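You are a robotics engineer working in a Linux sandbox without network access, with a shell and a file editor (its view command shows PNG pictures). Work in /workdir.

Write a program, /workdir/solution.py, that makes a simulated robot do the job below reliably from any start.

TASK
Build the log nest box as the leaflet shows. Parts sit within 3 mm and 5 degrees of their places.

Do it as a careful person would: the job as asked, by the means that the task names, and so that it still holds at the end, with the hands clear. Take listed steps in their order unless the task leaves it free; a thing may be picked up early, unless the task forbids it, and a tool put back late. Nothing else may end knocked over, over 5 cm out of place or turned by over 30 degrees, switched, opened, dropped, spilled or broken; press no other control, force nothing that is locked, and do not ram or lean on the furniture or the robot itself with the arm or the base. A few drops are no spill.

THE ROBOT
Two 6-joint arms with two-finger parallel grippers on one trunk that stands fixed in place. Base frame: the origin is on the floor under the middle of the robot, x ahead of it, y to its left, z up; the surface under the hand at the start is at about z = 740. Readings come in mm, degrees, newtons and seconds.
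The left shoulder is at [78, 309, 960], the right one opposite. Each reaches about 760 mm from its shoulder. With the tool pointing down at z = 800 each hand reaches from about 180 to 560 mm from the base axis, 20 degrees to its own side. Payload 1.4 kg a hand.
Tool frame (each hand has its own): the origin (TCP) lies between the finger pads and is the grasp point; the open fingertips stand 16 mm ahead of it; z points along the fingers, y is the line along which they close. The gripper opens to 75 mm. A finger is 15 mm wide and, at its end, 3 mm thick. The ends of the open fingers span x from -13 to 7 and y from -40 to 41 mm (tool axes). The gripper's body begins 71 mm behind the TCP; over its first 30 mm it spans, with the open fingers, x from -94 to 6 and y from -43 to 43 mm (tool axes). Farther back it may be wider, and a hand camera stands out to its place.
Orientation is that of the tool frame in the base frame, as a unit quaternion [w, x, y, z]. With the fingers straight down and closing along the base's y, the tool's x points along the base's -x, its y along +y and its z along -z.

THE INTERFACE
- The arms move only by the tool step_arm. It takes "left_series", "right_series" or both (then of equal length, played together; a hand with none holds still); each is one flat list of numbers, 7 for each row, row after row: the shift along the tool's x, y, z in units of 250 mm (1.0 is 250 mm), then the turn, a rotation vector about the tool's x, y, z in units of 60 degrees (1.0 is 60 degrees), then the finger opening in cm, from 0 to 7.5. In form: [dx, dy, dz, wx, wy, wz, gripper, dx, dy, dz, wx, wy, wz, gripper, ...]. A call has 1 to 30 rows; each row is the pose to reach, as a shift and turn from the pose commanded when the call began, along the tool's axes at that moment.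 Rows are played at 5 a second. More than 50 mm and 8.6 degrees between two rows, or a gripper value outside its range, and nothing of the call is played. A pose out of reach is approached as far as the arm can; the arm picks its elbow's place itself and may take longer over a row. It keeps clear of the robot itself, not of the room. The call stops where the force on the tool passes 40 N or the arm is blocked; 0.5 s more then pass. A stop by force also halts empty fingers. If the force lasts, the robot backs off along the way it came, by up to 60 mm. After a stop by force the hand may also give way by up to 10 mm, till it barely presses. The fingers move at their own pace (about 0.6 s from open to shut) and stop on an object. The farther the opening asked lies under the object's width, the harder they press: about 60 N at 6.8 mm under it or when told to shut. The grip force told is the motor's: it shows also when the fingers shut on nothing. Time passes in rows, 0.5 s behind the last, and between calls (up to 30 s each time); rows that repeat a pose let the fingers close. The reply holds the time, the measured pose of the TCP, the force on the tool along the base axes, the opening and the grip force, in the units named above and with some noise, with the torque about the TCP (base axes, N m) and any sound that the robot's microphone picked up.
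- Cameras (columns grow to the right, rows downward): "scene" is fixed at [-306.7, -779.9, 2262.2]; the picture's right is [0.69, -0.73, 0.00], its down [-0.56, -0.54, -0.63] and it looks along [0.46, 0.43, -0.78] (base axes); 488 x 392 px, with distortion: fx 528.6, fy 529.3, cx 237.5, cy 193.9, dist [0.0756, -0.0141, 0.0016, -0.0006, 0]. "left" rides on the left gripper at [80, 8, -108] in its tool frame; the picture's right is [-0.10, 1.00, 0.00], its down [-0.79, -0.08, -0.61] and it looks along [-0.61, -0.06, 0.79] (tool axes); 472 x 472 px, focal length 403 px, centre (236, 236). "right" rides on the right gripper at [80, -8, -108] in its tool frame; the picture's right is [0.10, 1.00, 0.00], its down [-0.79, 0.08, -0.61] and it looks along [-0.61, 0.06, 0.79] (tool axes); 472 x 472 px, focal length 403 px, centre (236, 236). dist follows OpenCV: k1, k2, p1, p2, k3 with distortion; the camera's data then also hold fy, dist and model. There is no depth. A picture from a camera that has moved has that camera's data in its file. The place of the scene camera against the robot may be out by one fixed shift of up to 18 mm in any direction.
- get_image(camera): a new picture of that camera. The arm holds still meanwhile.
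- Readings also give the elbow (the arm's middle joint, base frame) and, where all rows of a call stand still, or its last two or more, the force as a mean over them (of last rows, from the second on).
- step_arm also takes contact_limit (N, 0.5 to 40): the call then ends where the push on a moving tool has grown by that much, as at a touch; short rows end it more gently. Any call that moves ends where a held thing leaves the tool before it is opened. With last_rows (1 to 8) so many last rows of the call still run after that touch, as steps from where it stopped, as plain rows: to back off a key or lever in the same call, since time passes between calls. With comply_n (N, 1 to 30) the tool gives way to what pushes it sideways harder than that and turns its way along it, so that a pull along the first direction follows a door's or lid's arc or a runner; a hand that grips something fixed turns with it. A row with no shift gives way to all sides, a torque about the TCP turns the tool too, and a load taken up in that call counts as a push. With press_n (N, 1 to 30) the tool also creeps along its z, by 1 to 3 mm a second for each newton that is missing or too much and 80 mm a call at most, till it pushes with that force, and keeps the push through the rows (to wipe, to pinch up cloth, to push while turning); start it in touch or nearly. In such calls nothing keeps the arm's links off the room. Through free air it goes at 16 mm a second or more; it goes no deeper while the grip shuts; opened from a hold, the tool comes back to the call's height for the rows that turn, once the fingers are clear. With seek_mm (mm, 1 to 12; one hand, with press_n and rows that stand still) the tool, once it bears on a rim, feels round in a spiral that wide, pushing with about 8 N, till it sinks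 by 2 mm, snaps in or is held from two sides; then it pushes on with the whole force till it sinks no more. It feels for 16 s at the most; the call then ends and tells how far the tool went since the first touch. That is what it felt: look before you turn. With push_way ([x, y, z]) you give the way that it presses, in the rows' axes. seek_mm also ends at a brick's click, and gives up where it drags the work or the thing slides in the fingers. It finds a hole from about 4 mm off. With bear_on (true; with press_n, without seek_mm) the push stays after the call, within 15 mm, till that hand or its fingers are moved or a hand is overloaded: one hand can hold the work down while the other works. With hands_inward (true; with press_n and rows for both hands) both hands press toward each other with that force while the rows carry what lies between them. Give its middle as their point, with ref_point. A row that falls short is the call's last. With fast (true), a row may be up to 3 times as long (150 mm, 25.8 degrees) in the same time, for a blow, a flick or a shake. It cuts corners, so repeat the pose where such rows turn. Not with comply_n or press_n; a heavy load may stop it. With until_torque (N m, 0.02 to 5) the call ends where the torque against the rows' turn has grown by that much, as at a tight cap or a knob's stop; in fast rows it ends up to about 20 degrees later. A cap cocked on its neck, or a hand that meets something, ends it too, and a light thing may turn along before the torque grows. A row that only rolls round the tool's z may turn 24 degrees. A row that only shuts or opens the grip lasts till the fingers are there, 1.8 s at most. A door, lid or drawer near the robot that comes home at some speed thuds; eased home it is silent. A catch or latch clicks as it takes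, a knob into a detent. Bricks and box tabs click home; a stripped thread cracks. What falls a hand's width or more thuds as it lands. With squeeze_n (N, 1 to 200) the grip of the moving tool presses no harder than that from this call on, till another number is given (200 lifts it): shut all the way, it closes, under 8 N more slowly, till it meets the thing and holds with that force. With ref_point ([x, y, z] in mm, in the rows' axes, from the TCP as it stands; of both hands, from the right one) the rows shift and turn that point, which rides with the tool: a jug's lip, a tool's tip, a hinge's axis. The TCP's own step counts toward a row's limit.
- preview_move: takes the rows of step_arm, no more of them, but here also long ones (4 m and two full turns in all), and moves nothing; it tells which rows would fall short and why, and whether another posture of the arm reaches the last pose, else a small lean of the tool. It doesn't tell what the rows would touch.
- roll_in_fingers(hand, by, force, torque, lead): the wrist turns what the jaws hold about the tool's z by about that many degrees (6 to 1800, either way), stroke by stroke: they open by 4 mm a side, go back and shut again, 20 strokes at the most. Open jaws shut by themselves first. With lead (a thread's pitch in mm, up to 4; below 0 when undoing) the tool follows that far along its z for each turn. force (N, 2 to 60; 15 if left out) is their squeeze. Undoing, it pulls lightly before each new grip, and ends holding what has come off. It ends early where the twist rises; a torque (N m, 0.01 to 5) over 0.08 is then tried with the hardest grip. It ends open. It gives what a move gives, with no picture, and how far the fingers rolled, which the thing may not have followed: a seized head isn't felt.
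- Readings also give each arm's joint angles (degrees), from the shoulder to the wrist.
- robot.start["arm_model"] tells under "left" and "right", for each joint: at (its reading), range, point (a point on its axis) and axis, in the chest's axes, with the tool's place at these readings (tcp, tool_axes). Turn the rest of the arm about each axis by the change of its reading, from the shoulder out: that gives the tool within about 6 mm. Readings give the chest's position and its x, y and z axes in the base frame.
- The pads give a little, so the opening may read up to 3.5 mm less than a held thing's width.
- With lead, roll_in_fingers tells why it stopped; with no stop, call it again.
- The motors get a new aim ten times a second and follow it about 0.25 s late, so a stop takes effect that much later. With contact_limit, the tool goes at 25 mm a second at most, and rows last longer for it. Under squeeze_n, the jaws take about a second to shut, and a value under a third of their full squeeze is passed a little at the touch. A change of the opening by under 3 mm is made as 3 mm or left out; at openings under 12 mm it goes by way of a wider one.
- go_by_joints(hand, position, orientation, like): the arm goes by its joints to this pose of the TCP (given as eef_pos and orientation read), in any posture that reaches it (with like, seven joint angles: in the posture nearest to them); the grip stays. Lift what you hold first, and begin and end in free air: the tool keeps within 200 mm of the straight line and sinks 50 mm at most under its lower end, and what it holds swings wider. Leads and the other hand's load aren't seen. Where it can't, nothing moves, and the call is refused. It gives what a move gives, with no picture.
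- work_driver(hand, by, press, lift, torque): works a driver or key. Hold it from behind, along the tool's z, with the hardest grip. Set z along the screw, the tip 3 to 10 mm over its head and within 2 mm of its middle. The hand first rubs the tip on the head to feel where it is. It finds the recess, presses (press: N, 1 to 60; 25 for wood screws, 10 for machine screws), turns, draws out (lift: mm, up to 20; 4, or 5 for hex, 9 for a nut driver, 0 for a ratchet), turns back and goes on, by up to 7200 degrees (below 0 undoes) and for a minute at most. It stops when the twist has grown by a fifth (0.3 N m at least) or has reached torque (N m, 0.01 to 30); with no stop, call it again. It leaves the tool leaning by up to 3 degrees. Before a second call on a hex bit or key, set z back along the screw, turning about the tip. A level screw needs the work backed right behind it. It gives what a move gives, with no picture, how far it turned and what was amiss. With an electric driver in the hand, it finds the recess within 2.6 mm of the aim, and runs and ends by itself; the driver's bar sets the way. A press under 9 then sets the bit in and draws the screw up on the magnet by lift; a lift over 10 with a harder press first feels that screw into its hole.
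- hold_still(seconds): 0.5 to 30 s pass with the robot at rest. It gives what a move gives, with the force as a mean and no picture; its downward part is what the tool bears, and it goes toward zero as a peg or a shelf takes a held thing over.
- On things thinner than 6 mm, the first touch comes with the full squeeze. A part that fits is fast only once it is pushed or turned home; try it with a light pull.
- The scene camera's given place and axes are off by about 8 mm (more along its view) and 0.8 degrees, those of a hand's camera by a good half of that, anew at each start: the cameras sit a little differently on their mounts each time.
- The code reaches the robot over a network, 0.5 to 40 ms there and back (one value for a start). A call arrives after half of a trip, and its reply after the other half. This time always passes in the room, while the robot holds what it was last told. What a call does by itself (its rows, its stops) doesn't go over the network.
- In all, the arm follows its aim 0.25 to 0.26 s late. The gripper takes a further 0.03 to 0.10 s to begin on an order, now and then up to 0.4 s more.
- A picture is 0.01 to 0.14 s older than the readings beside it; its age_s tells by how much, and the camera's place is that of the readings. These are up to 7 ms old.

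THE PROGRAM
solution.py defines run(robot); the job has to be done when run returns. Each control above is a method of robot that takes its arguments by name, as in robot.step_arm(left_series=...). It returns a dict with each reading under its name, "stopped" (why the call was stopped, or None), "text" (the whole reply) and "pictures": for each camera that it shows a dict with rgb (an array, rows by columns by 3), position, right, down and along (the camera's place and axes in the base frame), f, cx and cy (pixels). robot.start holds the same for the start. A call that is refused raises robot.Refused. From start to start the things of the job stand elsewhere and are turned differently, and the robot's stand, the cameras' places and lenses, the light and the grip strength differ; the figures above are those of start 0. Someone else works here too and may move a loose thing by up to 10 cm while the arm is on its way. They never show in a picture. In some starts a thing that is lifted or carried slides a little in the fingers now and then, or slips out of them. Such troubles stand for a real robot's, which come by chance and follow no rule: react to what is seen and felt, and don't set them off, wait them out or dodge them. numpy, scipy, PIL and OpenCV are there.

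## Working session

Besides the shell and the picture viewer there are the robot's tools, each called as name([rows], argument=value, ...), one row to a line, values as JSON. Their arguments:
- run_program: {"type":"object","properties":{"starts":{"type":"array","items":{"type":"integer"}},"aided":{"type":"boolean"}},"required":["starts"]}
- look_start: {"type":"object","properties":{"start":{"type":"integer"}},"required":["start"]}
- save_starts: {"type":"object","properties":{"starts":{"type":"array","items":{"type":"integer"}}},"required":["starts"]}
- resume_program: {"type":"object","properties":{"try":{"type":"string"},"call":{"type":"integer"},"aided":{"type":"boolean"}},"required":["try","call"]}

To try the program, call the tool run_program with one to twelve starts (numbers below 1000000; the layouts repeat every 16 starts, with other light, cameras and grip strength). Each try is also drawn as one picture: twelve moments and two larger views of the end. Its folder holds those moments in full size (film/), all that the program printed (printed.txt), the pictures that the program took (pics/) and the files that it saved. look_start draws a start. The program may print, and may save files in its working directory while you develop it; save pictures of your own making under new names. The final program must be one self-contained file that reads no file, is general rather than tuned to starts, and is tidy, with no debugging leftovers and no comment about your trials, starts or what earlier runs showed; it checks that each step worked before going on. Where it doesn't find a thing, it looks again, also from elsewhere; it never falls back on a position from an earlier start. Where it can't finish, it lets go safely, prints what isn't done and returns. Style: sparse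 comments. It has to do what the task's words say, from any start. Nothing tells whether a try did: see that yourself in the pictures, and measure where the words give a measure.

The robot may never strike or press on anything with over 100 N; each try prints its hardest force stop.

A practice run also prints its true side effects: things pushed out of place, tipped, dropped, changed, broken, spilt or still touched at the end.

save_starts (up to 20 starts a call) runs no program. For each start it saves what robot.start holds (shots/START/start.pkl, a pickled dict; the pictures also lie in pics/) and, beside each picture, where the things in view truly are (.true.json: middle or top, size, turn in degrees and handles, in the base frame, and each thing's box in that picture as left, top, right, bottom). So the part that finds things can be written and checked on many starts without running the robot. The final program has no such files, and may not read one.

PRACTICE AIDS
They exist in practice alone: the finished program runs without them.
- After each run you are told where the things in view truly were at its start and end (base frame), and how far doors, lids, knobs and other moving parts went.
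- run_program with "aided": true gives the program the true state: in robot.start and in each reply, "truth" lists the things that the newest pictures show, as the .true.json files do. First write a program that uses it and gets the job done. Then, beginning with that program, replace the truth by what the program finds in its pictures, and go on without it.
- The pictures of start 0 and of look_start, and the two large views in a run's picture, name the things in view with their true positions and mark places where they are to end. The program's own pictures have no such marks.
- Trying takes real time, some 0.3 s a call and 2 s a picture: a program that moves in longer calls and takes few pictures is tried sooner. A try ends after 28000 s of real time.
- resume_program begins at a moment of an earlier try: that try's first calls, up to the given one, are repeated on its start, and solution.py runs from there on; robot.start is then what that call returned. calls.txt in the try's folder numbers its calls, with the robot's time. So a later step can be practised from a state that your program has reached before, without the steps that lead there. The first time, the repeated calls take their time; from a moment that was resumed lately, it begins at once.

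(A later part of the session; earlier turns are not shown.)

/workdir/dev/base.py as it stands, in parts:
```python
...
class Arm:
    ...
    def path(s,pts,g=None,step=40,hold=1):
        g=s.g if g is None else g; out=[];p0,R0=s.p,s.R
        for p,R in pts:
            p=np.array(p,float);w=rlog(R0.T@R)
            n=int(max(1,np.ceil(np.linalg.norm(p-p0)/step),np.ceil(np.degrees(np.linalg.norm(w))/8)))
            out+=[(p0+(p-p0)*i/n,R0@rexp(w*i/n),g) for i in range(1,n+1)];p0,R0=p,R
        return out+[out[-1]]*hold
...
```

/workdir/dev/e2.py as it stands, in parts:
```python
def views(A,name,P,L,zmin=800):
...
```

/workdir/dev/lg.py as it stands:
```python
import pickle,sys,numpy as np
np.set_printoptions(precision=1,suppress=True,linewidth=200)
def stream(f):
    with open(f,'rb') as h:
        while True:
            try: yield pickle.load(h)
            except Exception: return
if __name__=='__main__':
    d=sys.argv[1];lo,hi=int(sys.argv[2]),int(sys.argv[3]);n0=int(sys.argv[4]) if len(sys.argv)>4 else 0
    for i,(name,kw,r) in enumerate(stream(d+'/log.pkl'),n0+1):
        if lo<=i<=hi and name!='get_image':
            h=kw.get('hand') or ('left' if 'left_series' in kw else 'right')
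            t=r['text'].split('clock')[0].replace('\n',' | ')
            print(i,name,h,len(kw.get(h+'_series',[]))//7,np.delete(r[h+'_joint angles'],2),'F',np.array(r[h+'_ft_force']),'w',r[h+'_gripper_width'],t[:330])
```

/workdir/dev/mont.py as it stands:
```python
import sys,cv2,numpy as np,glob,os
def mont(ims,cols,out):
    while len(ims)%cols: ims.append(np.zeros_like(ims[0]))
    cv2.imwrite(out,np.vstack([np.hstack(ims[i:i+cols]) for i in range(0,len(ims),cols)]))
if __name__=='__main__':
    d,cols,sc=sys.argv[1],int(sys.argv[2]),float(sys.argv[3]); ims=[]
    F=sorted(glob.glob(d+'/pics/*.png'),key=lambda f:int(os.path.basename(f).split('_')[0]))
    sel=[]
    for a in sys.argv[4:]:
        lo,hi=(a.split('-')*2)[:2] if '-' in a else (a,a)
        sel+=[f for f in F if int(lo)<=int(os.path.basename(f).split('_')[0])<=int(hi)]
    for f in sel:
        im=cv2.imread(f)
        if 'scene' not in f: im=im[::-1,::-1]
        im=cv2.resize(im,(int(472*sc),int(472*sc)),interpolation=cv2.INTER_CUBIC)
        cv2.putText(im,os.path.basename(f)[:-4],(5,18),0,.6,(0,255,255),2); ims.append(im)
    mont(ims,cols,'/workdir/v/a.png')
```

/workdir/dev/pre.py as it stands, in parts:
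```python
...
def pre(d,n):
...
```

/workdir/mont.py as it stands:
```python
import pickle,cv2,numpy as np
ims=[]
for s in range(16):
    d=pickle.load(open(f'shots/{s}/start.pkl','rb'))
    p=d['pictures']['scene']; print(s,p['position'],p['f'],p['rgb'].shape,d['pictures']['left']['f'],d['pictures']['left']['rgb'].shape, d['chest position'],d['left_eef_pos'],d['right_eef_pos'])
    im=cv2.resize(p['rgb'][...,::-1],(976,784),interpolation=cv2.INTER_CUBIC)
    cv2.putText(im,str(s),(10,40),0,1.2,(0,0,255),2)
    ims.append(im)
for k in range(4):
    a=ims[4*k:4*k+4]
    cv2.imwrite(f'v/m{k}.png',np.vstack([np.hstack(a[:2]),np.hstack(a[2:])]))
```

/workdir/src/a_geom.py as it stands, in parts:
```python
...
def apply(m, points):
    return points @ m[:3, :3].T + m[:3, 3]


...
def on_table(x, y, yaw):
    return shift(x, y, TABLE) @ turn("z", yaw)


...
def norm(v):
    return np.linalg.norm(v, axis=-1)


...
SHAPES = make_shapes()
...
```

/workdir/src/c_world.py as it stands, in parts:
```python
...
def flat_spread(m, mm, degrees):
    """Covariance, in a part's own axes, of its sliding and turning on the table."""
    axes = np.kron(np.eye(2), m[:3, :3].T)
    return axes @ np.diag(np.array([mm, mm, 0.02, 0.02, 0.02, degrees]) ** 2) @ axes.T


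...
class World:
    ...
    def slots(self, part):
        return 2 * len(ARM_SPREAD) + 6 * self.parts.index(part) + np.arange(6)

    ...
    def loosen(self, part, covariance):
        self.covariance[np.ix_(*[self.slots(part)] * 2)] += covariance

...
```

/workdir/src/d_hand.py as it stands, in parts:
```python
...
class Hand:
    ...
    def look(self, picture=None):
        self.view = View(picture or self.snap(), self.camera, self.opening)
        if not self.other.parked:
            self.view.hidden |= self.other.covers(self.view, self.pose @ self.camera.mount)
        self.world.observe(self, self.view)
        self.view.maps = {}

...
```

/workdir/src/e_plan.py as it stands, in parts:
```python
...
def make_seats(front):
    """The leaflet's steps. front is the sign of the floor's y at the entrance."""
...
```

```bash
cd /workdir && cat src/d_hand.py; grep -n "^HOVER\|^BACK_OFF" src/*.py
```

```text
# ---------------------------------------------------------------- arms

FRICTION = np.array([0.25, 0.8, 0.45, 0.35, 0.3, 0.4])


def lattice(xs, ys, zs, step=17):
    """Points on the surface of a box."""
    points = box(*(np.linspace(a, b, int((b - a) / step) + 2) for a, b in (xs, ys, zs)))
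    return points[((points == points.min(0)) | (points == points.max(0))).any(1)]


FINGER_POINTS = np.array([(x, y, z) for z, back, thick in ((16, -6, 3), (6, -13, 4.5), (-4, -22, 6), (-14, -31, 8),
                                                           (-28, -43, 14), (-43, -56, 20), (-60, -68, 25))
                          for x in np.linspace(back, 6.5, 2 - back // 20) for y in (0, thick)])
BODY_PIECES = (lattice((-94, 10), (-46, 46), (-101, -66)), lattice((-85, 5), (-42, 42), (-190, -120), 35),
               lattice((70, 108), (-26, 26), (-136, -98)))
BODY_POINTS = np.vstack(BODY_PIECES)
HAND_SHAPES = [Shape([(OTHER, points)]) for points in (FINGER_POINTS, FINGER_POINTS * [1, -1, 1], *BODY_PIECES)]


def hand_points(opening):
    finger = FINGER_POINTS + [0, opening / 2, 0]
    return np.vstack([finger, finger * [1, -1, 1], BODY_POINTS])


HAND_CORNERS = Shape([(OTHER, hand_points(75))]).corners


def hand_bodies(tool, opening):
    """A gripper as (shape, pose) bodies."""
    return [(shape, tool @ shift(y=s * opening / 2)) for shape, s in zip(HAND_SHAPES, (1, -1, 0, 0, 0))]


def between(a, b, step=12):
    """Poses along the straight way from a to b, without a."""
    twist = to_twist(inv(a) @ b)
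    n = int(max(norm(twist[:3]) / step, norm(twist[3:]) * 3 / step)) + 1
    return [a @ from_twist(twist * (i + 1) / n) for i in range(n)]


def polar(side, bearing, radius, height, pitch=0):
    return pose(None, axis_of(side) * [1, 1, 0]) @ turn("z", bearing * side) @ shift(radius, 0, height) @ turn("y", -pitch) @ DOWN


class Stopped(Exception):
    """A move did not run to its end."""


class Hand:
    """An arm with its gripper and camera. Poses given to it are true poses, not read ones."""

    def __init__(self, robot, name, world):
        self.robot, self.name, self.side, self.world = robot, name, SIDE[name], world
        self.camera, self.held, self.view, self.other = Camera(self.side), None, None, None
        self.aim, self.grip, self.sag, self.joints = None, 75.0, np.array([0, 0.15, 0.12, 0, 0, 0]), None
        self.adrift = True
        self.home = inverse(self.side, polar(self.side, 22, 215, 1000))
        self.read(robot.start)

    def read(self, reply):
        self.reading = pose(Rotation.from_quat(np.roll(reply[self.name + "_orientation"], -1)).as_matrix(),
                            reply[self.name + "_eef_pos"])
        self.opening, joints = reply[self.name + "_gripper_width"], inverse(self.side, self.reading)
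        if np.isnan(joints).any():
            joints = np.delete(reply[self.name + "_joint angles"], 2)
        if self.joints is not None:
            self.world.travelled(self.side, np.abs(joints - self.joints).sum())
        self.joints = joints
        self.aim = joints if self.aim is None else self.aim
        self.lag = np.clip((self.aim + self.sag - joints) / FRICTION, -1, 1)

    def error(self, q, lag):
        return from_twist(error_terms(self.side, q, lag) @ self.world.errors[self.side])

    @property
    def pose(self):
        return self.reading @ self.error(self.joints, self.lag)

    @property
    def parked(self):
        return np.abs(self.joints - self.home).max() < 5

    def pose_at(self, q):
        return forward(self.side, q) @ self.error(q, np.zeros(6))

    def solve(self, tool, near=None):
        """Joint readings that put the tool truly at a pose; NaN where there are none."""
        q = inverse(self.side, tool) if near is None else near
        if np.isnan(q).any():
            q = inverse(self.side, shift(*(axis_of(self.side) - tool[:3, 3]) * 0.05) @ tool)
        for _ in range(2):
            if not np.isnan(q).any():
                q = inverse(self.side, tool @ inv(self.error(q, np.zeros(6))))
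        return q

    def jump(self, q):
        """An absolute move, after which the commanded pose is known exactly."""
        q = np.clip(q, JOINT_MIN - 1.5, JOINT_MAX + 1.5)
        m = forward(self.side, q)
        reply = self.robot.go_by_joints(hand=self.name, position=m[:3, 3].tolist(), like=np.insert(q, 2, 0).tolist(),
                                        orientation=np.roll(Rotation.from_matrix(m[:3, :3]).as_quat(), 1).tolist())
        self.aim, self.adrift = q, bool(reply["stopped"])
        self.read(reply)

    def play(self, path, grip=None, pace=1.0, **options):
        """Run through joint commands, adding rows where the steps are too long."""
        self.grip = self.grip if grip is None else grip
        rows, last = [], self.aim
        for q in np.clip(np.reshape(path, (-1, 6)), JOINT_MIN - 2, JOINT_MAX + 2):
            for n in itertools.count(1):
                steps = [last + (q - last) * i / n for i in range(n + 1)]
                poses = [forward(self.side, s) for s in steps]
                moves = [to_twist(inv(a) @ b) for a, b in zip(poses, poses[1:])]
                if all(norm(t[:3]) < 48 * pace and norm(t[3:]) < 8.3 * pace for t in moves):
                    break
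            rows, last = rows + steps[1:], q
        for i in range(0, len(rows), 30):
            back, chunk = inv(forward(self.side, self.aim)), rows[i:i + 30]
            series = [[*to_twist(back @ forward(self.side, q)) / np.repeat([250, 60], 3), self.grip / 10] for q in chunk]
            reply = self.robot.step_arm(**{self.name + "_series": np.ravel(series).tolist()}, **options)
            amiss = reply["stopped"] or "out of reach" in reply["text"]
            self.aim, self.adrift = chunk[-1], self.adrift or bool(amiss)
            self.read(reply)
            note('SHORT', reply["text"][reply["text"].find("out of reach"):][:160]) if amiss else 0  #D
            if reply["stopped"] or amiss and np.abs(self.joints - self.aim).max() > 1.5:
                self.aim = self.joints
            if reply["stopped"]:
                raise Stopped(reply["stopped"])

    def dither(self, q, size=2.1, rows=7):
        """A fading shiver that leaves each joint in the middle of its friction band."""
        swings = np.linspace(size, 1.0, rows) * (-1) ** np.arange(rows)
        return [q - self.sag + FRICTION * [1, 1, -1, 1, 1, 1] * s for s in swings] + [q - self.sag]

    def settle(self, path, grip=None, pace=1.0):
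        self.play([q - self.sag for q in path] + self.dither(path[-1]), grip, pace)
        miss = self.joints - path[-1]
        if np.abs(miss).max() < 2 and not self.adrift:
            self.sag = self.sag + miss - 0.75 * np.clip(miss, -0.3, 0.3)

    def line(self, goal, step=12, start=None):
        """Joint path of a straight move, as far as it is within reach."""
        path, q = [], self.joints
        for m in between(self.pose if start is None else start, goal, step):
            q = self.solve(m, q)
            if joint_room(q) < -3:
                break
            path.append(q)
        return path

    def leading(self, path, least=0.12):
        """Commands that lead a slow path by the joints' friction."""
        steps = np.diff([self.joints, *path], axis=0)
        return list(path - self.sag + FRICTION * np.clip(steps / least, -1, 1)) if path else []

    def glide(self, goal, step=12, grip=None):
        self.play(self.leading(self.line(goal, step)), grip)

    def fingers(self, grip, **options):
        self.play([self.aim], grip, **options)

    def snap(self):
        return self.robot.get_image(camera=self.name)["pictures"][self.name]

    def look(self, picture=None):
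        self.view = View(picture or self.snap(), self.camera, self.opening)
        if not self.other.parked:
            self.view.hidden |= self.other.covers(self.view, self.pose @ self.camera.mount)
        self.world.observe(self, self.view)
        self.view.maps = {}

    def study(self, part):
        """Look, and make sure of one part's place along its length."""
        self.look()
        if part in self.world.parts:
            self.world.realign(self, part)

    def covers(self, view, eye):
        """The pixels of another camera's picture that this gripper and wrist cover."""
        return grow(view.outline([(shape, inv(eye) @ m) for shape, m in hand_bodies(self.pose, self.opening)]), 5)


src/e_plan.py:85:HOVER = {"long": 36, "short": 36, "gable": 36, "ridge": 43, "roof": 40}
src/e_plan.py:86:BACK_OFF = {"long": 52, "short": 52, "gable": 58, "ridge": 45, "roof": 45, "floor": 50}
```

```bash
cd /workdir && for r in runs/023_* runs/022_*; do echo -n "${r#runs/} "; awk '/--- roof plans 1/{s=""} /resync|hover|above|felt| down /{s=s" | "$0} END{print s}' $r/notes.txt | sed 's/ roll[^|]*//g' | cut -c1-330; done; awk '$1>=492 && $1<=512' runs/023_start144/moves.txt | grep right | cut -c1-200
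```

```text
023_start144  | 497 resync False [ 0.1 -0.6  2.9 -0.9 -0.1 -0.1] | 500 hover [ 3.2  5.7 29.9  3.1  5.1 33.6]| 505 above [ 3.9  6.2 10.6  3.7  5.4 15.7]| 508 above [ 0.2  1.5 23.9  0.2  0.6 24.5]| 509 felt [-0.9  4.  -0.6 -0.9  3.7 -0.7]| 511 down [-0.2  2.3 -0.3 -0.2  2.9 -0.8]
023_start145  | 500 hover [-3.6 -1.8 35.  -3.6 -1.3 32.4]| 505 above [-2.2 -2.2 20.9 -2.2 -1.6 19.8]| 508 above [-0.7 -0.4 23.1 -0.7  0.1 23. ]| 509 felt [ 0.5  0.2 -1.4  0.5  0.  -0.6]| 511 down [-0.6 -0.2 -0.6 -0.6 -0.2 -0. ]
023_start146  | 493 hover [ 2.1 -1.5 30.7  2.  -1.5 33. ]| 498 above [ 1.9 -0.9 21.7  1.9 -0.6 21.9]| 499 felt [-0.3  0.3  0.5 -0.3 -0.1 -0.2]| 501 down [-0.   0.2  0.6 -0.   0.1  0. ]
023_start147  | 468 hover [ 4.7  2.2 30.7  4.7  2.7 33.6]| 473 above [ 1.7  1.9 15.3  1.7  2.1 16.8]| 476 above [-0.5 -0.2 22.8 -0.5 -0.1 23. ]| 477 felt [-0.2 -0.3  0.6 -0.2  0.1 -0.3]| 479 down [-0.3  0.6  0.2 -0.3  1.  -0.6]
023_start148  | 555 hover [ 3.1 -0.1 33.4  3.1  0.9 35.4]| 560 above [ 4.4  1.6 17.   4.3  2.4 20.5]| 563 above [ 1.8  1.3 19.4  1.8  1.  20.7]| 564 felt [ 0.5  0.6  0.6  0.5  0.7 -0. ]| 566 down [ 1.1  1.1  0.3  1.1  1.  -0.2]
023_start149  | 524 hover [ 4.1  1.2 33.4  4.1  1.2 35.7]| 529 above [ 1.   0.7 16.   1.   0.4 17.2]| 532 above [ 0.8 -0.5 21.8  0.8 -0.  22.2]| 533 felt [-0.1  0.1  0.2 -0.1 -0.2 -0.6]| 535 down [ 0.1 -0.1 -0.1  0.1 -0.2 -0.6]
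023_start150  | 426 hover [-1.3 -0.2 33.3 -1.3  0.1 32.1]| 431 above [-1.3  0.  23.3 -1.3  0.1 23. ]| 432 felt [-0.7  0.5 -0.6 -0.7  0.7  0.2]| 434 down [-0.4  0.3 -0.2 -0.4  0.5  0.3]
023_start151  | 557 hover [-2.1 -2.8 34.9 -2.1 -2.1 33.5]| 562 above [-1.4 -0.8 21.2 -1.5 -1.  19.9]| 563 felt [ 0.1 -0.5 -0.1  0.1 -0.1  0.8]| 565 down [-0.3 -0.5 -0.3 -0.3 -0.   0.6]
023_start152  | 564 hover [-2.2 -1.8 37.3 -2.2 -1.3 36.3]| 569 above [-2.2 -1.7 22.  -2.2 -1.4 20.7]| 572 above [-1.  -0.7 19.5 -1.  -0.8 18.4]| 573 felt [-0.9 -0.2  0.  -0.9  0.   0.7]| 575 down [-1.  -0.2  0.1 -1.  -0.1  0.5]
023_start155  | 407 hover [ 5.9  4.9 28.   5.9  5.2 31.3]| 412 above [ 1.5  0.2 19.1  1.5  0.3 20.3]| 413 felt [-0.3 -0.2  0.5 -0.3 -0.1 -0.1]| 415 down [-0.1 -0.3  0.1 -0.1 -0.1 -0. ]
023_start158  | 548 hover [-6.8 -2.6 32.4 -6.9 -2.4 26.4]| 553 above [-0.4 -0.3 16.9 -0.4 -0.5 15.9]| 556 above [-2.  -0.9 23.5 -2.  -0.4 23.5]| 557 felt [-0.5  0.7  0.2 -0.5  0.7  1. ]| 559 down [-0.7  0.5  0.3 -0.7  0.5  1.2]
023_start159  | 583 resync False [-0.   1.1 -1.8  0.9 -0.3  0.2] | 597 hover [-1.7 -1.8 32.3 -1.8 -2.1 29.8]| 602 above [-0.6 -0.5 18.9 -0.6 -0.8 17.3]| 605 above [-2.2 -3.1 20.1 -2.2 -3.3 18.8]| 608 above [ 2.2  1.6 25.9  2.2  1.5 26.2]| 611 above [ 0.  -0.  21.3  0.  -0.8 21. ]| 612 felt [ 1.2 -0.3 -0.1  1.2 -0.3  1. ]| 614 down [ 0.5 -0.1
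022_start112  | 816 hover [ 5.2  1.8 29.1  5.2  2.6 32.7]| 821 above [ 2.1  2.1 19.4  2.1  2.2 20.3]| 824 above [ 1.4  1.9 19.6  1.4  1.8 20.3]| 825 felt [-0.5  0.5  0.3 -0.5  0.6 -0. ]| 827 down [ 0.1  0.5 -0.1  0.1  0.7 -0.2]
022_start116  | 603 hover [-4.5 -0.7 31.8 -4.5  0.2 29.3]| 608 above [-3.9 -0.7 17.7 -3.9 -0.4 16.2]| 611 above [-1.5 -0.8 21.  -1.5 -0.3 20. ]| 612 felt [ 0.2 -0.3  0.9  0.2  0.2  1.6]| 614 down [-0.1  0.   0.4 -0.1  0.4  1.2]
022_start119  | 568 hover [ 3.8 -0.5 35.   3.8 -0.3 36.8]| 573 above [ 3.8  0.5 16.3  3.7  0.9 18.4]| 576 above [ 0.7  0.1 21.5  0.7  0.1 22. ]| 577 felt [ 0.2 -0.4  0.7  0.2 -0.3 -0.1]| 579 down [ 0.5 -0.5  1.   0.5 -0.6  0.2]
022_start121  | 444 hover [-1.3 -1.2 39.9 -1.3 -1.6 38.4]| 449 above [-0.7 -0.7 21.8 -0.7 -1.1 21.1]| 450 felt [ 0.5  0.5 -0.3  0.5  0.8  0.5]| 452 down [0.2 0.2 0.1 0.2 0.3 1. ]
022_start122  | 489 hover [ 2.1  0.9 36.   2.1  1.1 38.2]| 494 above [ 0.7 -0.9 21.   0.7 -0.4 21.6]| 495 felt [ 0.3 -2.1  0.4  0.3 -1.6 -0. ]| 497 down [ 0.1 -1.   0.8  0.1 -0.8  0.1]
022_start123  | 451 hover [ 6.9  4.4 29.4  6.8  4.7 33.1]| 456 above [ 1.7  1.  17.5  1.7  0.8 18.5]| 459 above [ 1.1 -1.3 20.6  1.1 -1.4 21.4]| 460 felt [-1.  -0.1  0.5 -1.  -0.1  0. ]| 462 down [-0.5  0.2 -0.2 -0.5  0.2 -0.3]
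022_start124  | 446 hover [-6.2 -3.  32.2 -6.3 -2.8 27.7]| 451 above [-2.  -0.1 24.  -2.  -0.1 22.6]| 454 above [ 0.7  1.5 20.   0.7  1.  19.7]| 455 felt [-0.  -0.4 -0.4 -0.  -0.2  0.5]| 457 down [-0.4 -0.3 -0.1 -0.4 -0.1  0.9]
022_start125  | 421 hover [ 3.6  0.1 32.5  3.6  0.  34.2]| 426 above [ 2.6  0.4 19.5  2.5  0.4 20.7]| 429 above [ 0.7  0.1 22.5  0.7  0.6 23.1]| 430 felt [-0.2  0.6  0.7 -0.2  0.6 -0.6]| 432 down [-0.   0.3  0.8 -0.   0.3 -0.1]
022_start127  | 39 set down long True [ 424.6 -173.6  754. ] q 0.92 wish True | 51 set down short True [ 436.1 -523.1  754. ] q 0.89 wish True | 65 set down ridge True [ 535.8 -485.9  748.8] q 0.93 wish True | 83 hover [-0.2 -0.7 34.  -0.3  0.1 37.9]| 85 above [ 1.5  2.3 14.1  1.5  2.3 13.9]| 87 above [ 2.3  1.1 16.7  2.3  1.6 17.2]| 88 felt
022_start128  | 439 hover [ 4.6  0.3 33.2  4.6  0.8 35.8]| 444 above [ 2.1 -0.9 19.3  2.1 -0.5 20.2]| 447 above [ 0.8 -1.  22.3  0.8 -1.  22.4]| 448 felt [ 0.3  1.4  0.7  0.3  1.3 -0.3]| 450 down [ 0.2  0.9  0.3  0.2  0.8 -0.5]
022_start135  | 722 hover [-2.  -1.6 38.4 -2.1 -1.4 37.4]| 727 above [-3.6 -1.2 18.2 -3.6 -0.8 16.5]| 730 above [-0.1  0.6 22.  -0.1  1.  21.2]| 731 felt [-0.3 -0.5 -0.1 -0.3 -0.1  0.4]| 733 down [-0.7  0.3  0.5 -0.7  0.7  0.9]
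022_start143  | 440 hover [ 5.2  2.7 29.8  5.2  2.8 33.1]| 445 above [ 2.9  1.5 17.6  2.9  2.1 18.7]| 448 above [-0.2 -0.8 23.6 -0.2 -1.  23.5]| 449 felt [-0.8 -1.3  0.4 -0.8 -0.8 -0.6]| 451 down [-0.4 -1.1  0.6 -0.4 -0.4  0.2]
493 right 2.457 36.496 94.996 24.008 85.792 -11.585 2.671 35.697 95.804 24.189 85.379 -12.096 0.39 0.016 0.412 -0.518 0.062 0.042 -2.5 -0.1 -0.1
494 right 2.457 36.496 94.996 24.008 85.792 -11.585 2.631 35.724 95.776 23.93 85.474 -12.046 0.39 0.016 0.412 -0.518 0.062 0.042 -2.7 -1.0 1.5
495 right 1.479 27.569 96.225 31.413 85.053 -12.865 2.148 29.287 96.921 31.495 85.416 -12.3 0.39 0.016 0.412 -0.518 0.062 0.042 1.8 -0.4 -2.4
497 right 41.647 51.002 28.386 81.926 108.341 36.878 42.126 50.415 31.732 80.518 108.341 36.842 0.39 0.016 0.412 -0.518 0.062 0.042 1.6 1.5 -0.3
498 right 42.038 51.017 28.798 81.409 108.403 36.921 42.1 50.677 31.142 80.856 108.351 36.933 0.39 0.016 0.412 -0.518 0.062 0.042 -2.2 -1.6 -2.8
499 right 41.647 51.002 28.386 81.926 108.341 36.878 41.737 52.841 26.882 83.502 108.094 36.936 0.39 0.016 0.412 -0.518 0.062 0.042 1.1 1.2 -1.9
503 right 41.535 47.41 38.982 74.878 108.36 36.968 41.577 48.292 39.674 75.226 108.065 36.892 0.39 0.016 0.412 -0.518 0.062 0.042 1.9 1.0 -0.9
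506 right 41.854 45.294 41.841 72.39 108.966 36.883 42.018 45.789 42.259 72.735 108.711 36.938 0.267 0.657 0.482 0.123 -0.07 0.013 4.6 4.3 1.6
509 right 41.911 42.666 53.471 63.095 108.913 36.589 41.816 42.972 53.127 64.357 108.738 36.321 0.241 0.617 0.466 0.179 -0.116 0.023 -3.6 -4.6 -2.7
512 right 41.911 42.666 53.471 63.095 108.913 36.589 41.904 42.92 53.195 64.257 108.815 36.264 0.241 0.617 0.466 0.179 -0.116 0.023 -1.0 -1.7 -0.4
```

```bash
cd /workdir && sed -n 100,106p runs/024_start212/calls.txt | cut -c1-400; cat runs/024_start212/pics/518_left.json | cut -c1-600; cat src/c_world.py | sed -n 1,260p
```

```text
100 169.8 s step_arm
101 169.8 s get_image
102 172.5 s step_arm
103 172.5 s get_image
104 178.5 s step_arm
105 178.5 s get_image
106 180.0 s step_arm
{"position": [171.5, 213.9, 997.9], "right": [0.3286, 0.9021, -0.2796], "down": [0.2475, 0.2035, 0.9473], "along": [0.9114, -0.3804, -0.1564], "f": 402.7, "cx": 236.0, "cy": 236.0, "age_s": 0.055}
# ---------------------------------------------------------------- the world model

WOBBLE = np.array([1.6, 1.6, 1.6, 0.3, 0.3, 0.3])
ARM_SPREAD = np.r_[WOBBLE, [3, 3, 3, 0.5, 0.5, 0.5], [2, 2, 2, 0.4, 0.4, 0.4],
                   np.repeat([1.3, 0.6, 0.6, 0.3, 0.3], 6), [0.05] * 6, [0.4] * 3]
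IN_HAND = np.diag([2.5, 0.4, 2.5, 1.2, 2.5, 0.7]) ** 2
ASKEW = np.diag([2, 3, 3, 8, 4, 2.0]) ** 2
BACKLASH = np.array([0.18, 0.05, 0.02, 0, 0.08, 0.03])
CELL, GRID_ORIGIN, GRID_SIZE = 10.0, np.array([50.0, -900]), (95, 180)


def error_terms(side, q, lag):
    """Twists of the tool that make up the gap between its read pose and its true one."""
    *joints, tool = chain(side, q)
    rates, base = jacobian(side, q), adjoint(inv(tool) @ pose(None, axis_of(side)))
    waves = [np.ones(6), np.sin(q * RAD), np.cos(q * RAD), np.sin(2 * q * RAD), np.cos(2 * q * RAD), lag]
    load = [(joints[5][:3, 3] + 90 * tool[:3, 2] - j[:3, 3]) @ joints[0][:3, 0] / 300 for j in joints[1:4]]
    return np.hstack([np.eye(6), base, np.eye(6), *(rates * w for w in waves), rates[:, 1:4] * load])


def depth_in(cells):
    return np.minimum(cv2.distanceTransform(np.uint8(cells), cv2.DIST_L2, 5), 99) * CELL


def flat_spread(m, mm, degrees):
    """Covariance, in a part's own axes, of its sliding and turning on the table."""
    axes = np.kron(np.eye(2), m[:3, :3].T)
    return axes @ np.diag(np.array([mm, mm, 0.02, 0.02, 0.02, degrees]) ** 2) @ axes.T


class Part:
    """Its parent is None on the table, else the floor that it is built on or the hand that holds it."""

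    def __init__(self, kind, local, roll=0):
        self.kind, self.shape, self.local, self.roll = kind, SHAPES[kind], local, roll
        self.parent, self.seat, self.hole, self.tries, self.likely = None, None, np.zeros(2), 0, False
        self.seen, self.quality, self.play, self.shunned, self.handy = 0, 0.0, None, [], False

    @property
    def pose(self):
        return self.local if self.parent is None else self.parent.pose @ self.local

    @property
    def middle(self):
        return apply(self.pose, self.shape.centre)

    @property
    def rest(self):
        return resting(self.kind, self.roll)

    @property
    def grasps(self):
        return GRASPS[self.kind, self.roll]

    @property
    def propped(self):
        """Whether it lies on or against other parts, where it does not belong."""
        return not self.seat and not isinstance(self.parent, Hand) and self.middle[2] - TABLE > apply(self.rest, self.shape.centre)[2] + 5

    def laid(self, m):
        """The pose on the table under a pose."""
        return on_table(*apply(m, self.shape.centre)[:2], heading(m)) @ self.rest


class World:
    """A Kalman filter over the errors of both arms and the poses of all parts."""

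    def __init__(self):
        self.parts, self.leads, self.upset = [], [], False
        self.errors = {side: np.r_[np.zeros(48), -BACKLASH, 0.15, 0.05, 0.05] for side in SIDE.values()}
        self.covariance = np.diag(np.tile(ARM_SPREAD, 2) ** 2)
        self.cells = GRID_ORIGIN + CELL * (np.indices(GRID_SIZE).transpose(1, 2, 0) + 0.5)
        self.blue, self.foreign, self.searched, self.inland, self.leaflet = np.zeros((5, *GRID_SIZE))

    def arm_slots(self, side):
        return np.arange(len(ARM_SPREAD)) + len(ARM_SPREAD) * (side < 0)

    def slots(self, part):
        return 2 * len(ARM_SPREAD) + 6 * self.parts.index(part) + np.arange(6)

    def link_of(self, part, hand):
        """How the filter's state moves a part in the eyes of a hand's camera, leaving out that hand's own error."""
        link, holder = np.zeros((6, len(self.covariance))), part.parent
        link[np.arange(6), self.slots(part)] = 1
        if holder is not hand and isinstance(holder, Hand):
            link[:, self.arm_slots(holder.side)] = adjoint(inv(part.local)) @ error_terms(holder.side, holder.joints, holder.lag)
        return link

    def spread_of(self, part, hand=None):
        link = self.link_of(part, hand)
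        return link @ self.covariance @ link.T

    def loosen(self, part, covariance):
        self.covariance[np.ix_(*[self.slots(part)] * 2)] += covariance

    def put(self, part, parent, local, covariance, play=None):
        if part not in self.parts:
            self.parts.append(part)
            self.covariance = np.pad(self.covariance, (0, 6))
        part.parent, part.local, part.play = parent, local, play
        self.covariance[self.slots(part)] = self.covariance[:, self.slots(part)] = 0
        self.loosen(part, covariance)

    def lose(self, part):
        self.searched[norm(self.cells - part.middle[:2]) < 200] = 0
        self.covariance = np.delete(np.delete(self.covariance, self.slots(part), 0), self.slots(part), 1)
        self.parts.remove(part)
        if part.seat:
            part.seat.part = None
        self.upset = True

    def travelled(self, side, degrees):
        """The unexplained share of an arm's error fades as the arm moves on."""
        kept, i = np.exp(-degrees / 40), self.arm_slots(side)[:6]
        self.errors[side][:6] *= kept
        self.covariance[i] *= kept
        self.covariance[:, i] *= kept
        self.covariance[i, i] += (1 - kept ** 2) * WOBBLE ** 2

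    def loose(self, kind=None):
        return [p for p in self.parts if p.parent is None and kind in (None, p.kind)]

    def carries(self, part):
        return any(p.parent is part for p in self.parts)

    def missing(self):
        return [kind for kind, n in KIT.items() if sum(p.kind == kind for p in self.parts) < n]

    def open_leads(self, tries):
        """Unsure sightings on the table that may be missing parts and are worth another look."""
        near = grow(self.inland > 0, 2)
        return [p for p in self.leads if p.tries < tries and near[self.cell_of(p.middle)] and self.missing()]

    def observe(self, hand, view):
        """Fit a picture from a hand's camera, update what it shows and add what is new in it."""
        for part in self.loose():
            self.loosen(part, flat_spread(part.local, 0.15, 0.08))
        self.fit(hand, view)
        self.find_new(hand, view)

    def tool_spread(self, hand):
        terms = error_terms(hand.side, hand.joints, hand.lag)
        return terms @ self.covariance[np.ix_(*[self.arm_slots(hand.side)] * 2)] @ terms.T

    def fit(self, hand, view, new=None, new_pose=None):
        """Update the filter from the edges of all parts in sight, or from those of one new part."""
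        tool, mount = hand.pose, hand.camera.mount
        view.eye = tool @ mount
        parts = [p for p in self.parts if self.in_sight(view, p) or p is new]
        floor = next((p.parent for p in parts if isinstance(p.parent, Part)), None)
        parts += [floor] * (floor is not None and floor not in parts)
        local = {p: new_pose if p is new else p.local for p in parts}
        held = np.array([p.parent is hand for p in parts])

        def bodies():
            frames = {None: inv(tool @ mount), hand: inv(mount)}
            if floor:
                frames[floor] = frames[None] @ local[floor]
            return [(p.shape, (frames[p.parent] if p.parent in frames else frames[None] @ p.parent.pose) @ local[p]) for p in parts]

        def visible():
            return view.edges(bodies(), [parts.index(new)] if new else range(len(parts)))

        for part in () if new else self.parts:
            part.seen = 0
        if not parts:
            return
        edges = visible()
        if not new:
            sure = ~held & [p.play is None and np.trace(self.spread_of(p)[:3, :3]) < 9 or p is floor for p in parts]
            fixed = edges[(sure if sure[edges.body].sum() > 60 else ~held)[edges.body]]
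            if len(fixed) > 15:
                tool = tool @ self.locate(hand, view, fixed)
                edges = visible()
            placed = bodies()
            for part in parts:
                if part.parent is None and not self.recheck(view, part, parts, placed, edges, local):
                    if not self.carries(part):
                        self.lose(part)
                        return self.fit(hand, view)
                elif part.play is not None:
                    b = parts.index(part)
                    local[part] = local[part] @ self.follow(hand, view, part, edges[edges.body == b], placed[b][1])
            edges = visible()
        if len(edges) < 10:
            return

        placed, size = bodies(), 6 + 6 * len(parts)
        motion, link = np.zeros((len(edges), 2, size)), np.zeros((size, len(self.covariance)))
        link[:6, self.arm_slots(hand.side)] = error_terms(hand.side, hand.joints, hand.lag)
        motion[:, :, :6] = -view.motion(edges.points, inv(mount)) * ~held[edges.body, None, None]
        for b, part in enumerate(parts):
            link[6 + 6 * b:12 + 6 * b] = self.link_of(part, hand)
            moves = np.array([p is part or p.parent is part for p in parts])[edges.body]
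            motion[moves, :, 6 + 6 * b:12 + 6 * b] = view.motion(edges.points[moves], placed[b][1])
        start = np.r_[to_twist(inv(hand.pose) @ tool), *(to_twist(inv(p.local) @ local[p]) for p in parts)]
        edges.uv = edges.uv - motion @ start
        shared = self.covariance @ link.T
        spread = link @ shared + np.diag(np.r_[0.2 * WOBBLE, np.zeros(size - 6)] ** 2)
        x, information, pull = view.refine(edges, motion, spread, start)
        for b, part in enumerate(parts):
            mine = edges.body == b
            if mine.any():
                part.seen, part.quality = mine.sum(), edges.good[mine].mean()
        quality = edges.good[edges.border].mean() if edges.border.any() else 0
        view.quality = view.quality if new else quality
        strays = [p for p in parts if p.parent is None and p.seen > 35 and p.quality < 0.4 and not self.carries(p)]
        if strays and not new:
            self.lose(min(strays, key=lambda p: p.quality))
            return self.fit(hand, view)
        if quality > 0.5:
            view.eye = hand.pose @ from_twist(x[:6]) @ mount
            gain = shared @ np.linalg.inv(np.eye(size) + information @ spread)
            self.correct(gain @ pull, gain @ information @ shared.T)

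    def locate(self, hand, view, edges):
        """The shift of the tool that fits the edges of things at rest; where none does, it is sought farther off."""
        motion, spread = -view.motion(edges.points, inv(hand.camera.mount)), self.tool_spread(hand) + np.diag((0.7 * WOBBLE) ** 2)
        twist, score = view.lock(edges, motion, spread, view.search(edges, motion, spread), 15)
        if score < 0.35 and (np.bincount(edges.body) > 20).sum() > 2:
            wider = np.diag((8 * WOBBLE) ** 2)
            other, better = view.lock(edges, motion, wider, view.search(edges, motion, wider, 1000), 15)
            note('locate %.2f %.2f' % (score, better), other)  #D
            if better > score + 0.15:
                self.covariance[np.ix_(*[self.arm_slots(hand.side)[:6]] * 2)] += wider
                twist = other
        return from_twist(twist)

    def correct(self, change, certainty):
        for side in SIDE.values():
            self.errors[side] += change[self.arm_slots(side)]
        for part in self.parts:
            part.local = part.local @ from_twist(change[self.slots(part)])
        self.covariance -= (certainty + certainty.T) / 2

    @staticmethod
    def in_sight(view, part):
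        points = apply(inv(view.eye) @ part.pose, part.shape.skin[::4])
        return ((points[:, 2] > 10) & (points[:, 2] < 750) & (np.abs(view.pixels(points) - view.middle) < 265).all(1)).any()

    def recheck(self, view, part, parts, placed, edges, local):
        """Search for a part near where it is believed to be; False if it is not there."""
        b = parts.index(part)
        rides = np.array([p is part or p.parent is part for p in parts])
        mine = edges[rides[edges.body]]
        if len(mine) < 12:
            return True
        motion, spread = view.motion(mine.points, placed[b][1]), self.spread_of(part)

        def agreement(twist):
            values = view.agreement(mine, motion @ twist)
            own = np.isin(mine.owner, np.flatnonzero(rides)) & ~np.isnan(values)
            beside = ~own & mine.border[:, None] & ~np.isnan(values)
            return min((values[own].sum() + 4) / (own.sum() + 4), 0.2 + (values[beside].sum() + 8) / (beside.sum() + 8))

        twist = np.zeros(6)
        if np.sqrt(np.trace(spread[:3, :3])) > 2.5:
            twist = view.search(mine, motion, spread, 250)
        if agreement(twist) < 0.72:
            wider = flat_spread(part.local, 9, 5)
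```

```bash
cd /workdir && cat dev/pre.py; cat dev/lib.py | head -20; cat runs/023_*/notes.txt | awk '/--- /{k=$3} / hover /{gsub(/[\[\]]/," ");z=($5+$8)/2; l=sqrt($3*$3+$4*$4); print k, z, l}' | python3 -c "
import sys,numpy as np,collections
d=collections.defaultdict(list)
for l in sys.stdin:
    k,z,x=l.split();d[k].append((float(z),float(x)))
for k,v in d.items(): print(k,len(v),np.percentile(v,[1,10,50,90,99],axis=0).T.round(1).tolist())"; cat runs/023_*/notes.txt runs/022_*/notes.txt | awk '/--- /{k=$3} / above /{gsub(/[\[\]]/," ");z=($5<$8?$5:$8); l=sqrt($3*$3+$4*$4); print k, z, l}' | python3 -c "
import sys,numpy as np,collections
d=collections.defaultdict(list)
for l in sys.stdin:
    k,z,x=l.split();d[k].append((float(z),float(x)))
for k,v in d.items(): print(k,len(v),np.percentile(v,[0,1,10,50,90,99],axis=0).T.round(1).tolist())"
```

```text
# re-run single looks: python3 dev/pre.py run calls.. [show] [cols=4] [sc=1]
import sys;sys.path.insert(0,'/workdir/dev')
from lib import *
import lib,zlib,io
Camera.cast=property(lambda s:s.__dict__['cast'] if 'cast' in s.__dict__ else s.cast_sum/s.cast_weight,lambda s,v:s.__dict__.__setitem__('cast',v))
class U(pickle.Unpickler):
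    def persistent_load(s,i): return None if i=='robot' else SHAPES[i[6:]] if i.startswith('shape:') else getattr(lib,i[6:])
def pre(d,n):
    h,pic=U(io.BytesIO(zlib.decompress(open('%s/pre/%04d.z'%(d,n),'rb').read()))).load();pic['rgb']=cv2.imdecode(pic['rgb'],1)
    w=h.world;stale='inland' not in w.__dict__;w.__dict__={**World().__dict__,**w.__dict__}
    if stale:
        v=View(pic,h.camera,h.opening);v.eye=h.pose@h.camera.mount;w.note_table(v,np.ones(v.colour.shape,bool))
    for p in w.parts+w.leads:
        old='play' not in p.__dict__;p.__dict__={**Part(p.kind,p.local,90*p.__dict__.get('fallen',0)).__dict__,**p.__dict__}
        if old and p.parent is h: p.play=np.diag([5,.3,4,1,5,.7])**2
        if old and isinstance(p.parent,Part) and p.seat is None: p.play=np.diag([4,4,6,6,3,2.])**2
    return h,pic
def calls(d,args):
    N=sorted(int(f[:4]) for f in os.listdir(d+'/pre'))
    for a in args:
        if a[0].isdigit():
            lo,hi=map(int,(a.split('-')*2)[:2] if '-' in a else (a,a));yield from (n for n in N if lo<=n<=hi)
if __name__=='__main__':
    d=sys.argv[1];ims=[];opt=dict(a.split('=') for a in sys.argv if '=' in a)
    for n in calls(d,sys.argv[2:]):
        h,pic=pre(d,n);w=h.world;lib.note=lambda *a:print('   ',*a);P={p:p.local for p in w.parts};t0=h.pose;t=time.time()
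        h.look(pic);v=h.view
        print(n,'t %.1f q %.2f'%(time.time()-t,v.quality),'tool',to_twist(inv(t0)@h.pose).round(1),*['%s %s q%.2f'%(p.kind,to_twist(inv(P[p])@p.local).round(1),p.quality) for p in w.parts if p in P and p.play is not None],
              *['+%s%s'%(p.kind,p.middle[:2].round()) for p in w.parts if p not in P],*['-%s%s'%(p.kind,p.middle[:2].round()) for p in P if p not in w.parts])
        ims.append(overlay(v,w,v.eye,float(opt.get('sc',1)),'%d q%.2f'%(n,v.quality)))
    mont(ims,int(opt.get('cols',4)),'/workdir/v/a.png')
import os;os.environ['OPENBLAS_NUM_THREADS']='1'
import pickle,time,json,sys,glob
for f in sorted(glob.glob('/workdir/src/[a-x]_*.py')): exec(compile(open(f).read(),f,'exec'))
np.set_printoptions(precision=2,suppress=True,linewidth=200)
from mont import mont
def note(*a): print(*a)
def truth(s):
    T={}
    for c in ['scene','left','right']:
        for t in json.load(open(f'/workdir/shots/{s}/pics/000_{c}.true.json'))['things']:
            n={'nest box floor':'floor','long log':'long','short log':'short','holed gable':'gable','plain gable':'gable'}[t['name']]
            T[tuple(t['centre'])]=(n,np.array([*t['centre'][:2],t['yaw']],float),t['name'])
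    return list(T.values())
def overlay(view,world,eye,sc=1,text=''):
    im=cv2.resize(view.rgb[...,::-1].astype(np.uint8),None,fx=sc,fy=sc,interpolation=cv2.INTER_CUBIC)
    P=[p for p in world.parts if World.in_sight(view,p)]
    if P:
        e=view.edges([(p.shape,inv(eye)@p.pose) for p in P],range(len(P)),4 if sc==1 else 3)
        col=dict(long=(0,0,255),short=(255,0,255),gable=(0,140,0),ridge=(0,255,255),floor=(255,255,0),roof=(255,255,255))
        for u,b in zip(e.uv,e.body): cv2.circle(im,tuple(np.round(((u+.5)*sc-.5)*8).astype(int)),5,(0,0,0) if P[b].roll else col[P[b].kind],-1,cv2.LINE_AA,3)
long 95 [[29.7, 33.3, 35.6, 38.6, 42.6], [0.2, 0.5, 1.4, 2.7, 4.8]]
short 72 [[29.9, 31.6, 35.0, 38.2, 41.8], [0.2, 0.5, 1.7, 3.4, 4.2]]
plain 12 [[28.1, 30.5, 33.1, 39.9, 42.2], [1.1, 1.5, 2.7, 4.2, 4.7]]
holed 12 [[30.5, 33.5, 35.1, 36.9, 41.7], [0.6, 0.6, 1.7, 2.8, 2.8]]
ridge 12 [[41.6, 42.5, 43.7, 47.8, 50.7], [0.9, 1.1, 2.2, 3.6, 4.4]]
roof 12 [[29.4, 29.8, 32.4, 34.5, 36.6], [1.4, 2.5, 3.8, 7.2, 7.6]]
long 290 [[10.5, 13.2, 15.6, 18.3, 20.7, 25.5], [0.1, 0.1, 0.6, 2.0, 3.7, 5.4]]
short 196 [[7.6, 11.4, 16.1, 18.6, 21.5, 25.7], [0.1, 0.3, 0.7, 2.0, 3.3, 5.8]]
plain 29 [[12.6, 12.7, 15.7, 17.5, 21.2, 24.0], [0.3, 0.4, 0.8, 1.9, 3.2, 4.2]]
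holed 31 [[14.7, 15.0, 16.8, 18.5, 20.1, 21.4], [0.2, 0.4, 1.2, 2.0, 3.7, 4.1]]
ridge 29 [[18.2, 19.1, 22.8, 25.4, 27.6, 28.9], [0.3, 0.4, 1.3, 1.8, 3.0, 4.1]]
roof 42 [[10.6, 12.5, 16.2, 19.8, 23.0, 25.1], [0.0, 0.2, 0.7, 1.7, 3.8, 6.2]]
```

```bash
cd /workdir && cat > dev/lean2.py <<'E'
# side views refitted with loosened priors: python3 dev/lean2.py runs
import sys;sys.path.insert(0,'/workdir/dev')
from pre import *
from lg import stream
lib.note=lambda *a:0
K={'long log':'long','short log':'short','holed gable':'gable','plain gable':'gable','green roof':'roof','nest box floor':'floor'}
seats=make_seats(1)
def offs(F,items):
    out={}
    for k,c in items:
        for i,s in enumerate(seats):
            if s.kind==k:
                e=np.array(c)-apply(F@s.local,SHAPES[k].centre)
                if norm(e[:2])<7 and abs(e[2])<2.5: out.setdefault(min(i//2,8)+(i==17),[]).append(e[:2])
    return {k:np.mean(v,0) for k,v in out.items()}
def est(w):
    fl=[p for p in w.parts if p.kind=='floor'][0]
    return offs(fl.pose,[(p.kind,p.middle) for p in w.parts if isinstance(p.parent,Part)])
R=[]
for d in sys.argv[1:]:
    truth={};n=0;cur={}
    for name,kw,o in stream(d+'/log.pkl'):
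        n+=1;T=o.get('truth',[]);f=[t for t in T if t['name']=='nest box floor']
        if f and name=='get_image': truth[n]=offs(on_table(*f[0]['centre'][:2],f[0]['yaw']),[(K.get(t['name'],'ridge'),t['centre']) for t in T])
    V=list(stream(d+'/views.pkl'));done=0
    for n,h,eye,q,parts in V:
        if n not in truth or 6 not in truth[n] or not any(p[0]=='roof' and p[3]=='Hand' for p in parts): continue
        hand,pic=pre(d,n)
        if hand.held or done: continue
        done=1
        w=hand.world;e0=est(w);hand.look(pic);e1=est(w)
        hand,pic=pre(d,n);w=hand.world;fl=[p for p in w.parts if p.kind=='floor'][0]
        built=[p for p in w.parts if p.parent is fl]
        w.loosen(fl,flat_spread(fl.local,1.5,.5))
        # shear: each layer carries those above
        for z in sorted({round(p.seat.local[2,3]) for p in built if p.seat}):
            for ax in (0,1):
                v=np.zeros(len(w.covariance))
                for p in built:
                    if p.seat and p.seat.local[2,3]>z-1: v[w.slots(p)[:3]]=p.local[ax,:3]*0.5
                w.covariance+=np.outer(v,v)
        hand.look(pic);e2=est(w)
        u=(eye[:3,3]-fl.middle);t=truth[n]
        k=[5,6];f=lambda e:np.mean([e[i] for i in k if i in e],0)
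        if not all(i in t for i in k): continue
        R.append((*f(e0),*f(e1),*f(e2),*f(t)))
        print(d[5:],n,'eye',u.round(),'floor seen',fl.seen,'before',f(e0).round(1),'after',f(e1).round(1),'loose',f(e2).round(1),'true',f(t).round(1))
R=np.array(R)
for j,nm in enumerate(['before','after','loose']): print(nm,'rms',np.sqrt(((R[:,2*j:2*j+2]-R[:,6:])**2).mean(0)),'mean',(R[:,2*j:2*j+2]-R[:,6:]).mean(0))
print('zero rms',np.sqrt((R[:,6:]**2).mean(0)))
E
python3 dev/lean2.py runs/023_* runs/022_* 2>&1 | cut -c1-200
```

```text
023_start144 502 eye [-315.  177.  366.] floor seen 232 before [-0.2  0.3] after [-0.2  0.3] loose [-0.5  0.7] true [-0.5  0.2]
023_start145 502 eye [-212.  264.  309.] floor seen 246 before [-0.3  0.3] after [-0.3  0.3] loose [-0.5  0.9] true [-0.2  0.8]
023_start146 495 eye [-99. 431. 179.] floor seen 277 before [-0.2 -0.4] after [-0.2 -0.4] loose [ 0.  -0.5] true [ 0.2 -1. ]
023_start147 470 eye [-76. 334. 299.] floor seen 30 before [ 0.1 -0.5] after [ 0.2 -0.5] loose [ 0.8 -0.4] true [ 0.  -0.2]
023_start148 557 eye [-325.  188.  356.] floor seen 233 before [-0.6  0.8] after [-0.7  0.7] loose [-1.1  0.7] true [-0.8  0.2]
023_start149 526 eye [-288.  194.  271.] floor seen 255 before [-0.2  0.5] after [-0.2  0.5] loose [-0.5  0.2] true [0.2 1. ]
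023_start150 428 eye [-248.  270.  283.] floor seen 212 before [-0.2  0.4] after [-0.1  0.5] loose [-0.2  1. ] true [-0.5  1. ]
023_start151 559 eye [-256.  317.  267.] floor seen 221 before [-0.4 -0.7] after [-0.3 -0.6] loose [-0.7  0.3] true [-1.  -0.8]
023_start152 566 eye [-139.  350.  204.] floor seen 211 before [-1.   0.5] after [-1.1  0.4] loose [-1.6  0.8] true [-1.   0.2]
023_start155 409 eye [-238.  236.  289.] floor seen 243 before [-0.7 -0.3] after [-0.8 -0.5] loose [-1.2 -0.5] true [-1.5 -0.5]
023_start158 550 eye [-274.  253.  318.] floor seen 230 before [-0.6  0.1] after [-0.5  0.1] loose [-0.7  0.6] true [-0.2  0.8]
023_start159 599 eye [-239.  290.  219.] floor seen 211 before [-0.5  0.4] after [-0.6  0.4] loose [-0.8  0.6] true [-0.8 -0.8]
022_start112 818 eye [-134.  380.  299.] floor seen 34 before [0.  0.3] after [0.  0.2] loose [ 0.3 -0. ] true [0. 0.]
022_start116 605 eye [-301.  267.  275.] floor seen 236 before [-0.8 -0.2] after [-0.8 -0.2] loose [-1.   0.1] true [-0.8  0.8]
022_start119 570 eye [-282.  235.  357.] floor seen 211 before [-0.4 -0.5] after [-0.4 -0.5] loose [-0.4  0.1] true [-0.8  0. ]
022_start121 446 eye [-257.  225.  272.] floor seen 264 before [ 0.1 -0. ] after [0.2 0. ] loose [0.1 0.6] true [0.5 0.5]
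022_start122 491 eye [-203.  283.  269.] floor seen 186 before [ 0.1 -0.1] after [ 0.1 -0.1] loose [-0.   0.3] true [0.  0.8]
022_start123 453 eye [-262.  262.  291.] floor seen 242 before [-1.  -0.3] after [-1.  -0.2] loose [-1.2  0.1] true [-1.5  0. ]
022_start124 448 eye [-267.  275.  310.] floor seen 205 before [-0.8 -0.5] after [-0.8 -0.5] loose [-0.8 -0.3] true [-0.8 -0.5]
022_start125 423 eye [-253.  229.  314.] floor seen 212 before [ 0.1 -0.4] after [-0.  -0.3] loose [-0.4  0.4] true [-0.2  0.2]
022_start128 441 eye [-316.  241.  306.] floor seen 88 before [-0.6  0. ] after [-0.5 -0. ] loose [-0.4  0.1] true [-1.  -0.8]
022_start135 724 eye [-231.  258.  288.] floor seen 215 before [-0.4  0.1] after [-0.4  0.1] loose [-0.3  0.4] true [0. 0.]
022_start143 442 eye [-265.  245.  321.] floor seen 202 before [-0.6  0.3] after [-0.6  0.3] loose [-0.9  0.7] true [-1.   0.8]
before rms [0.4 0.6] mean [ 0.1 -0.1]
after rms [0.3 0.5] mean [ 0.1 -0.1]
loose rms [0.4 0.5] mean [-0.   0.2]
zero rms [0.7 0.6]
```

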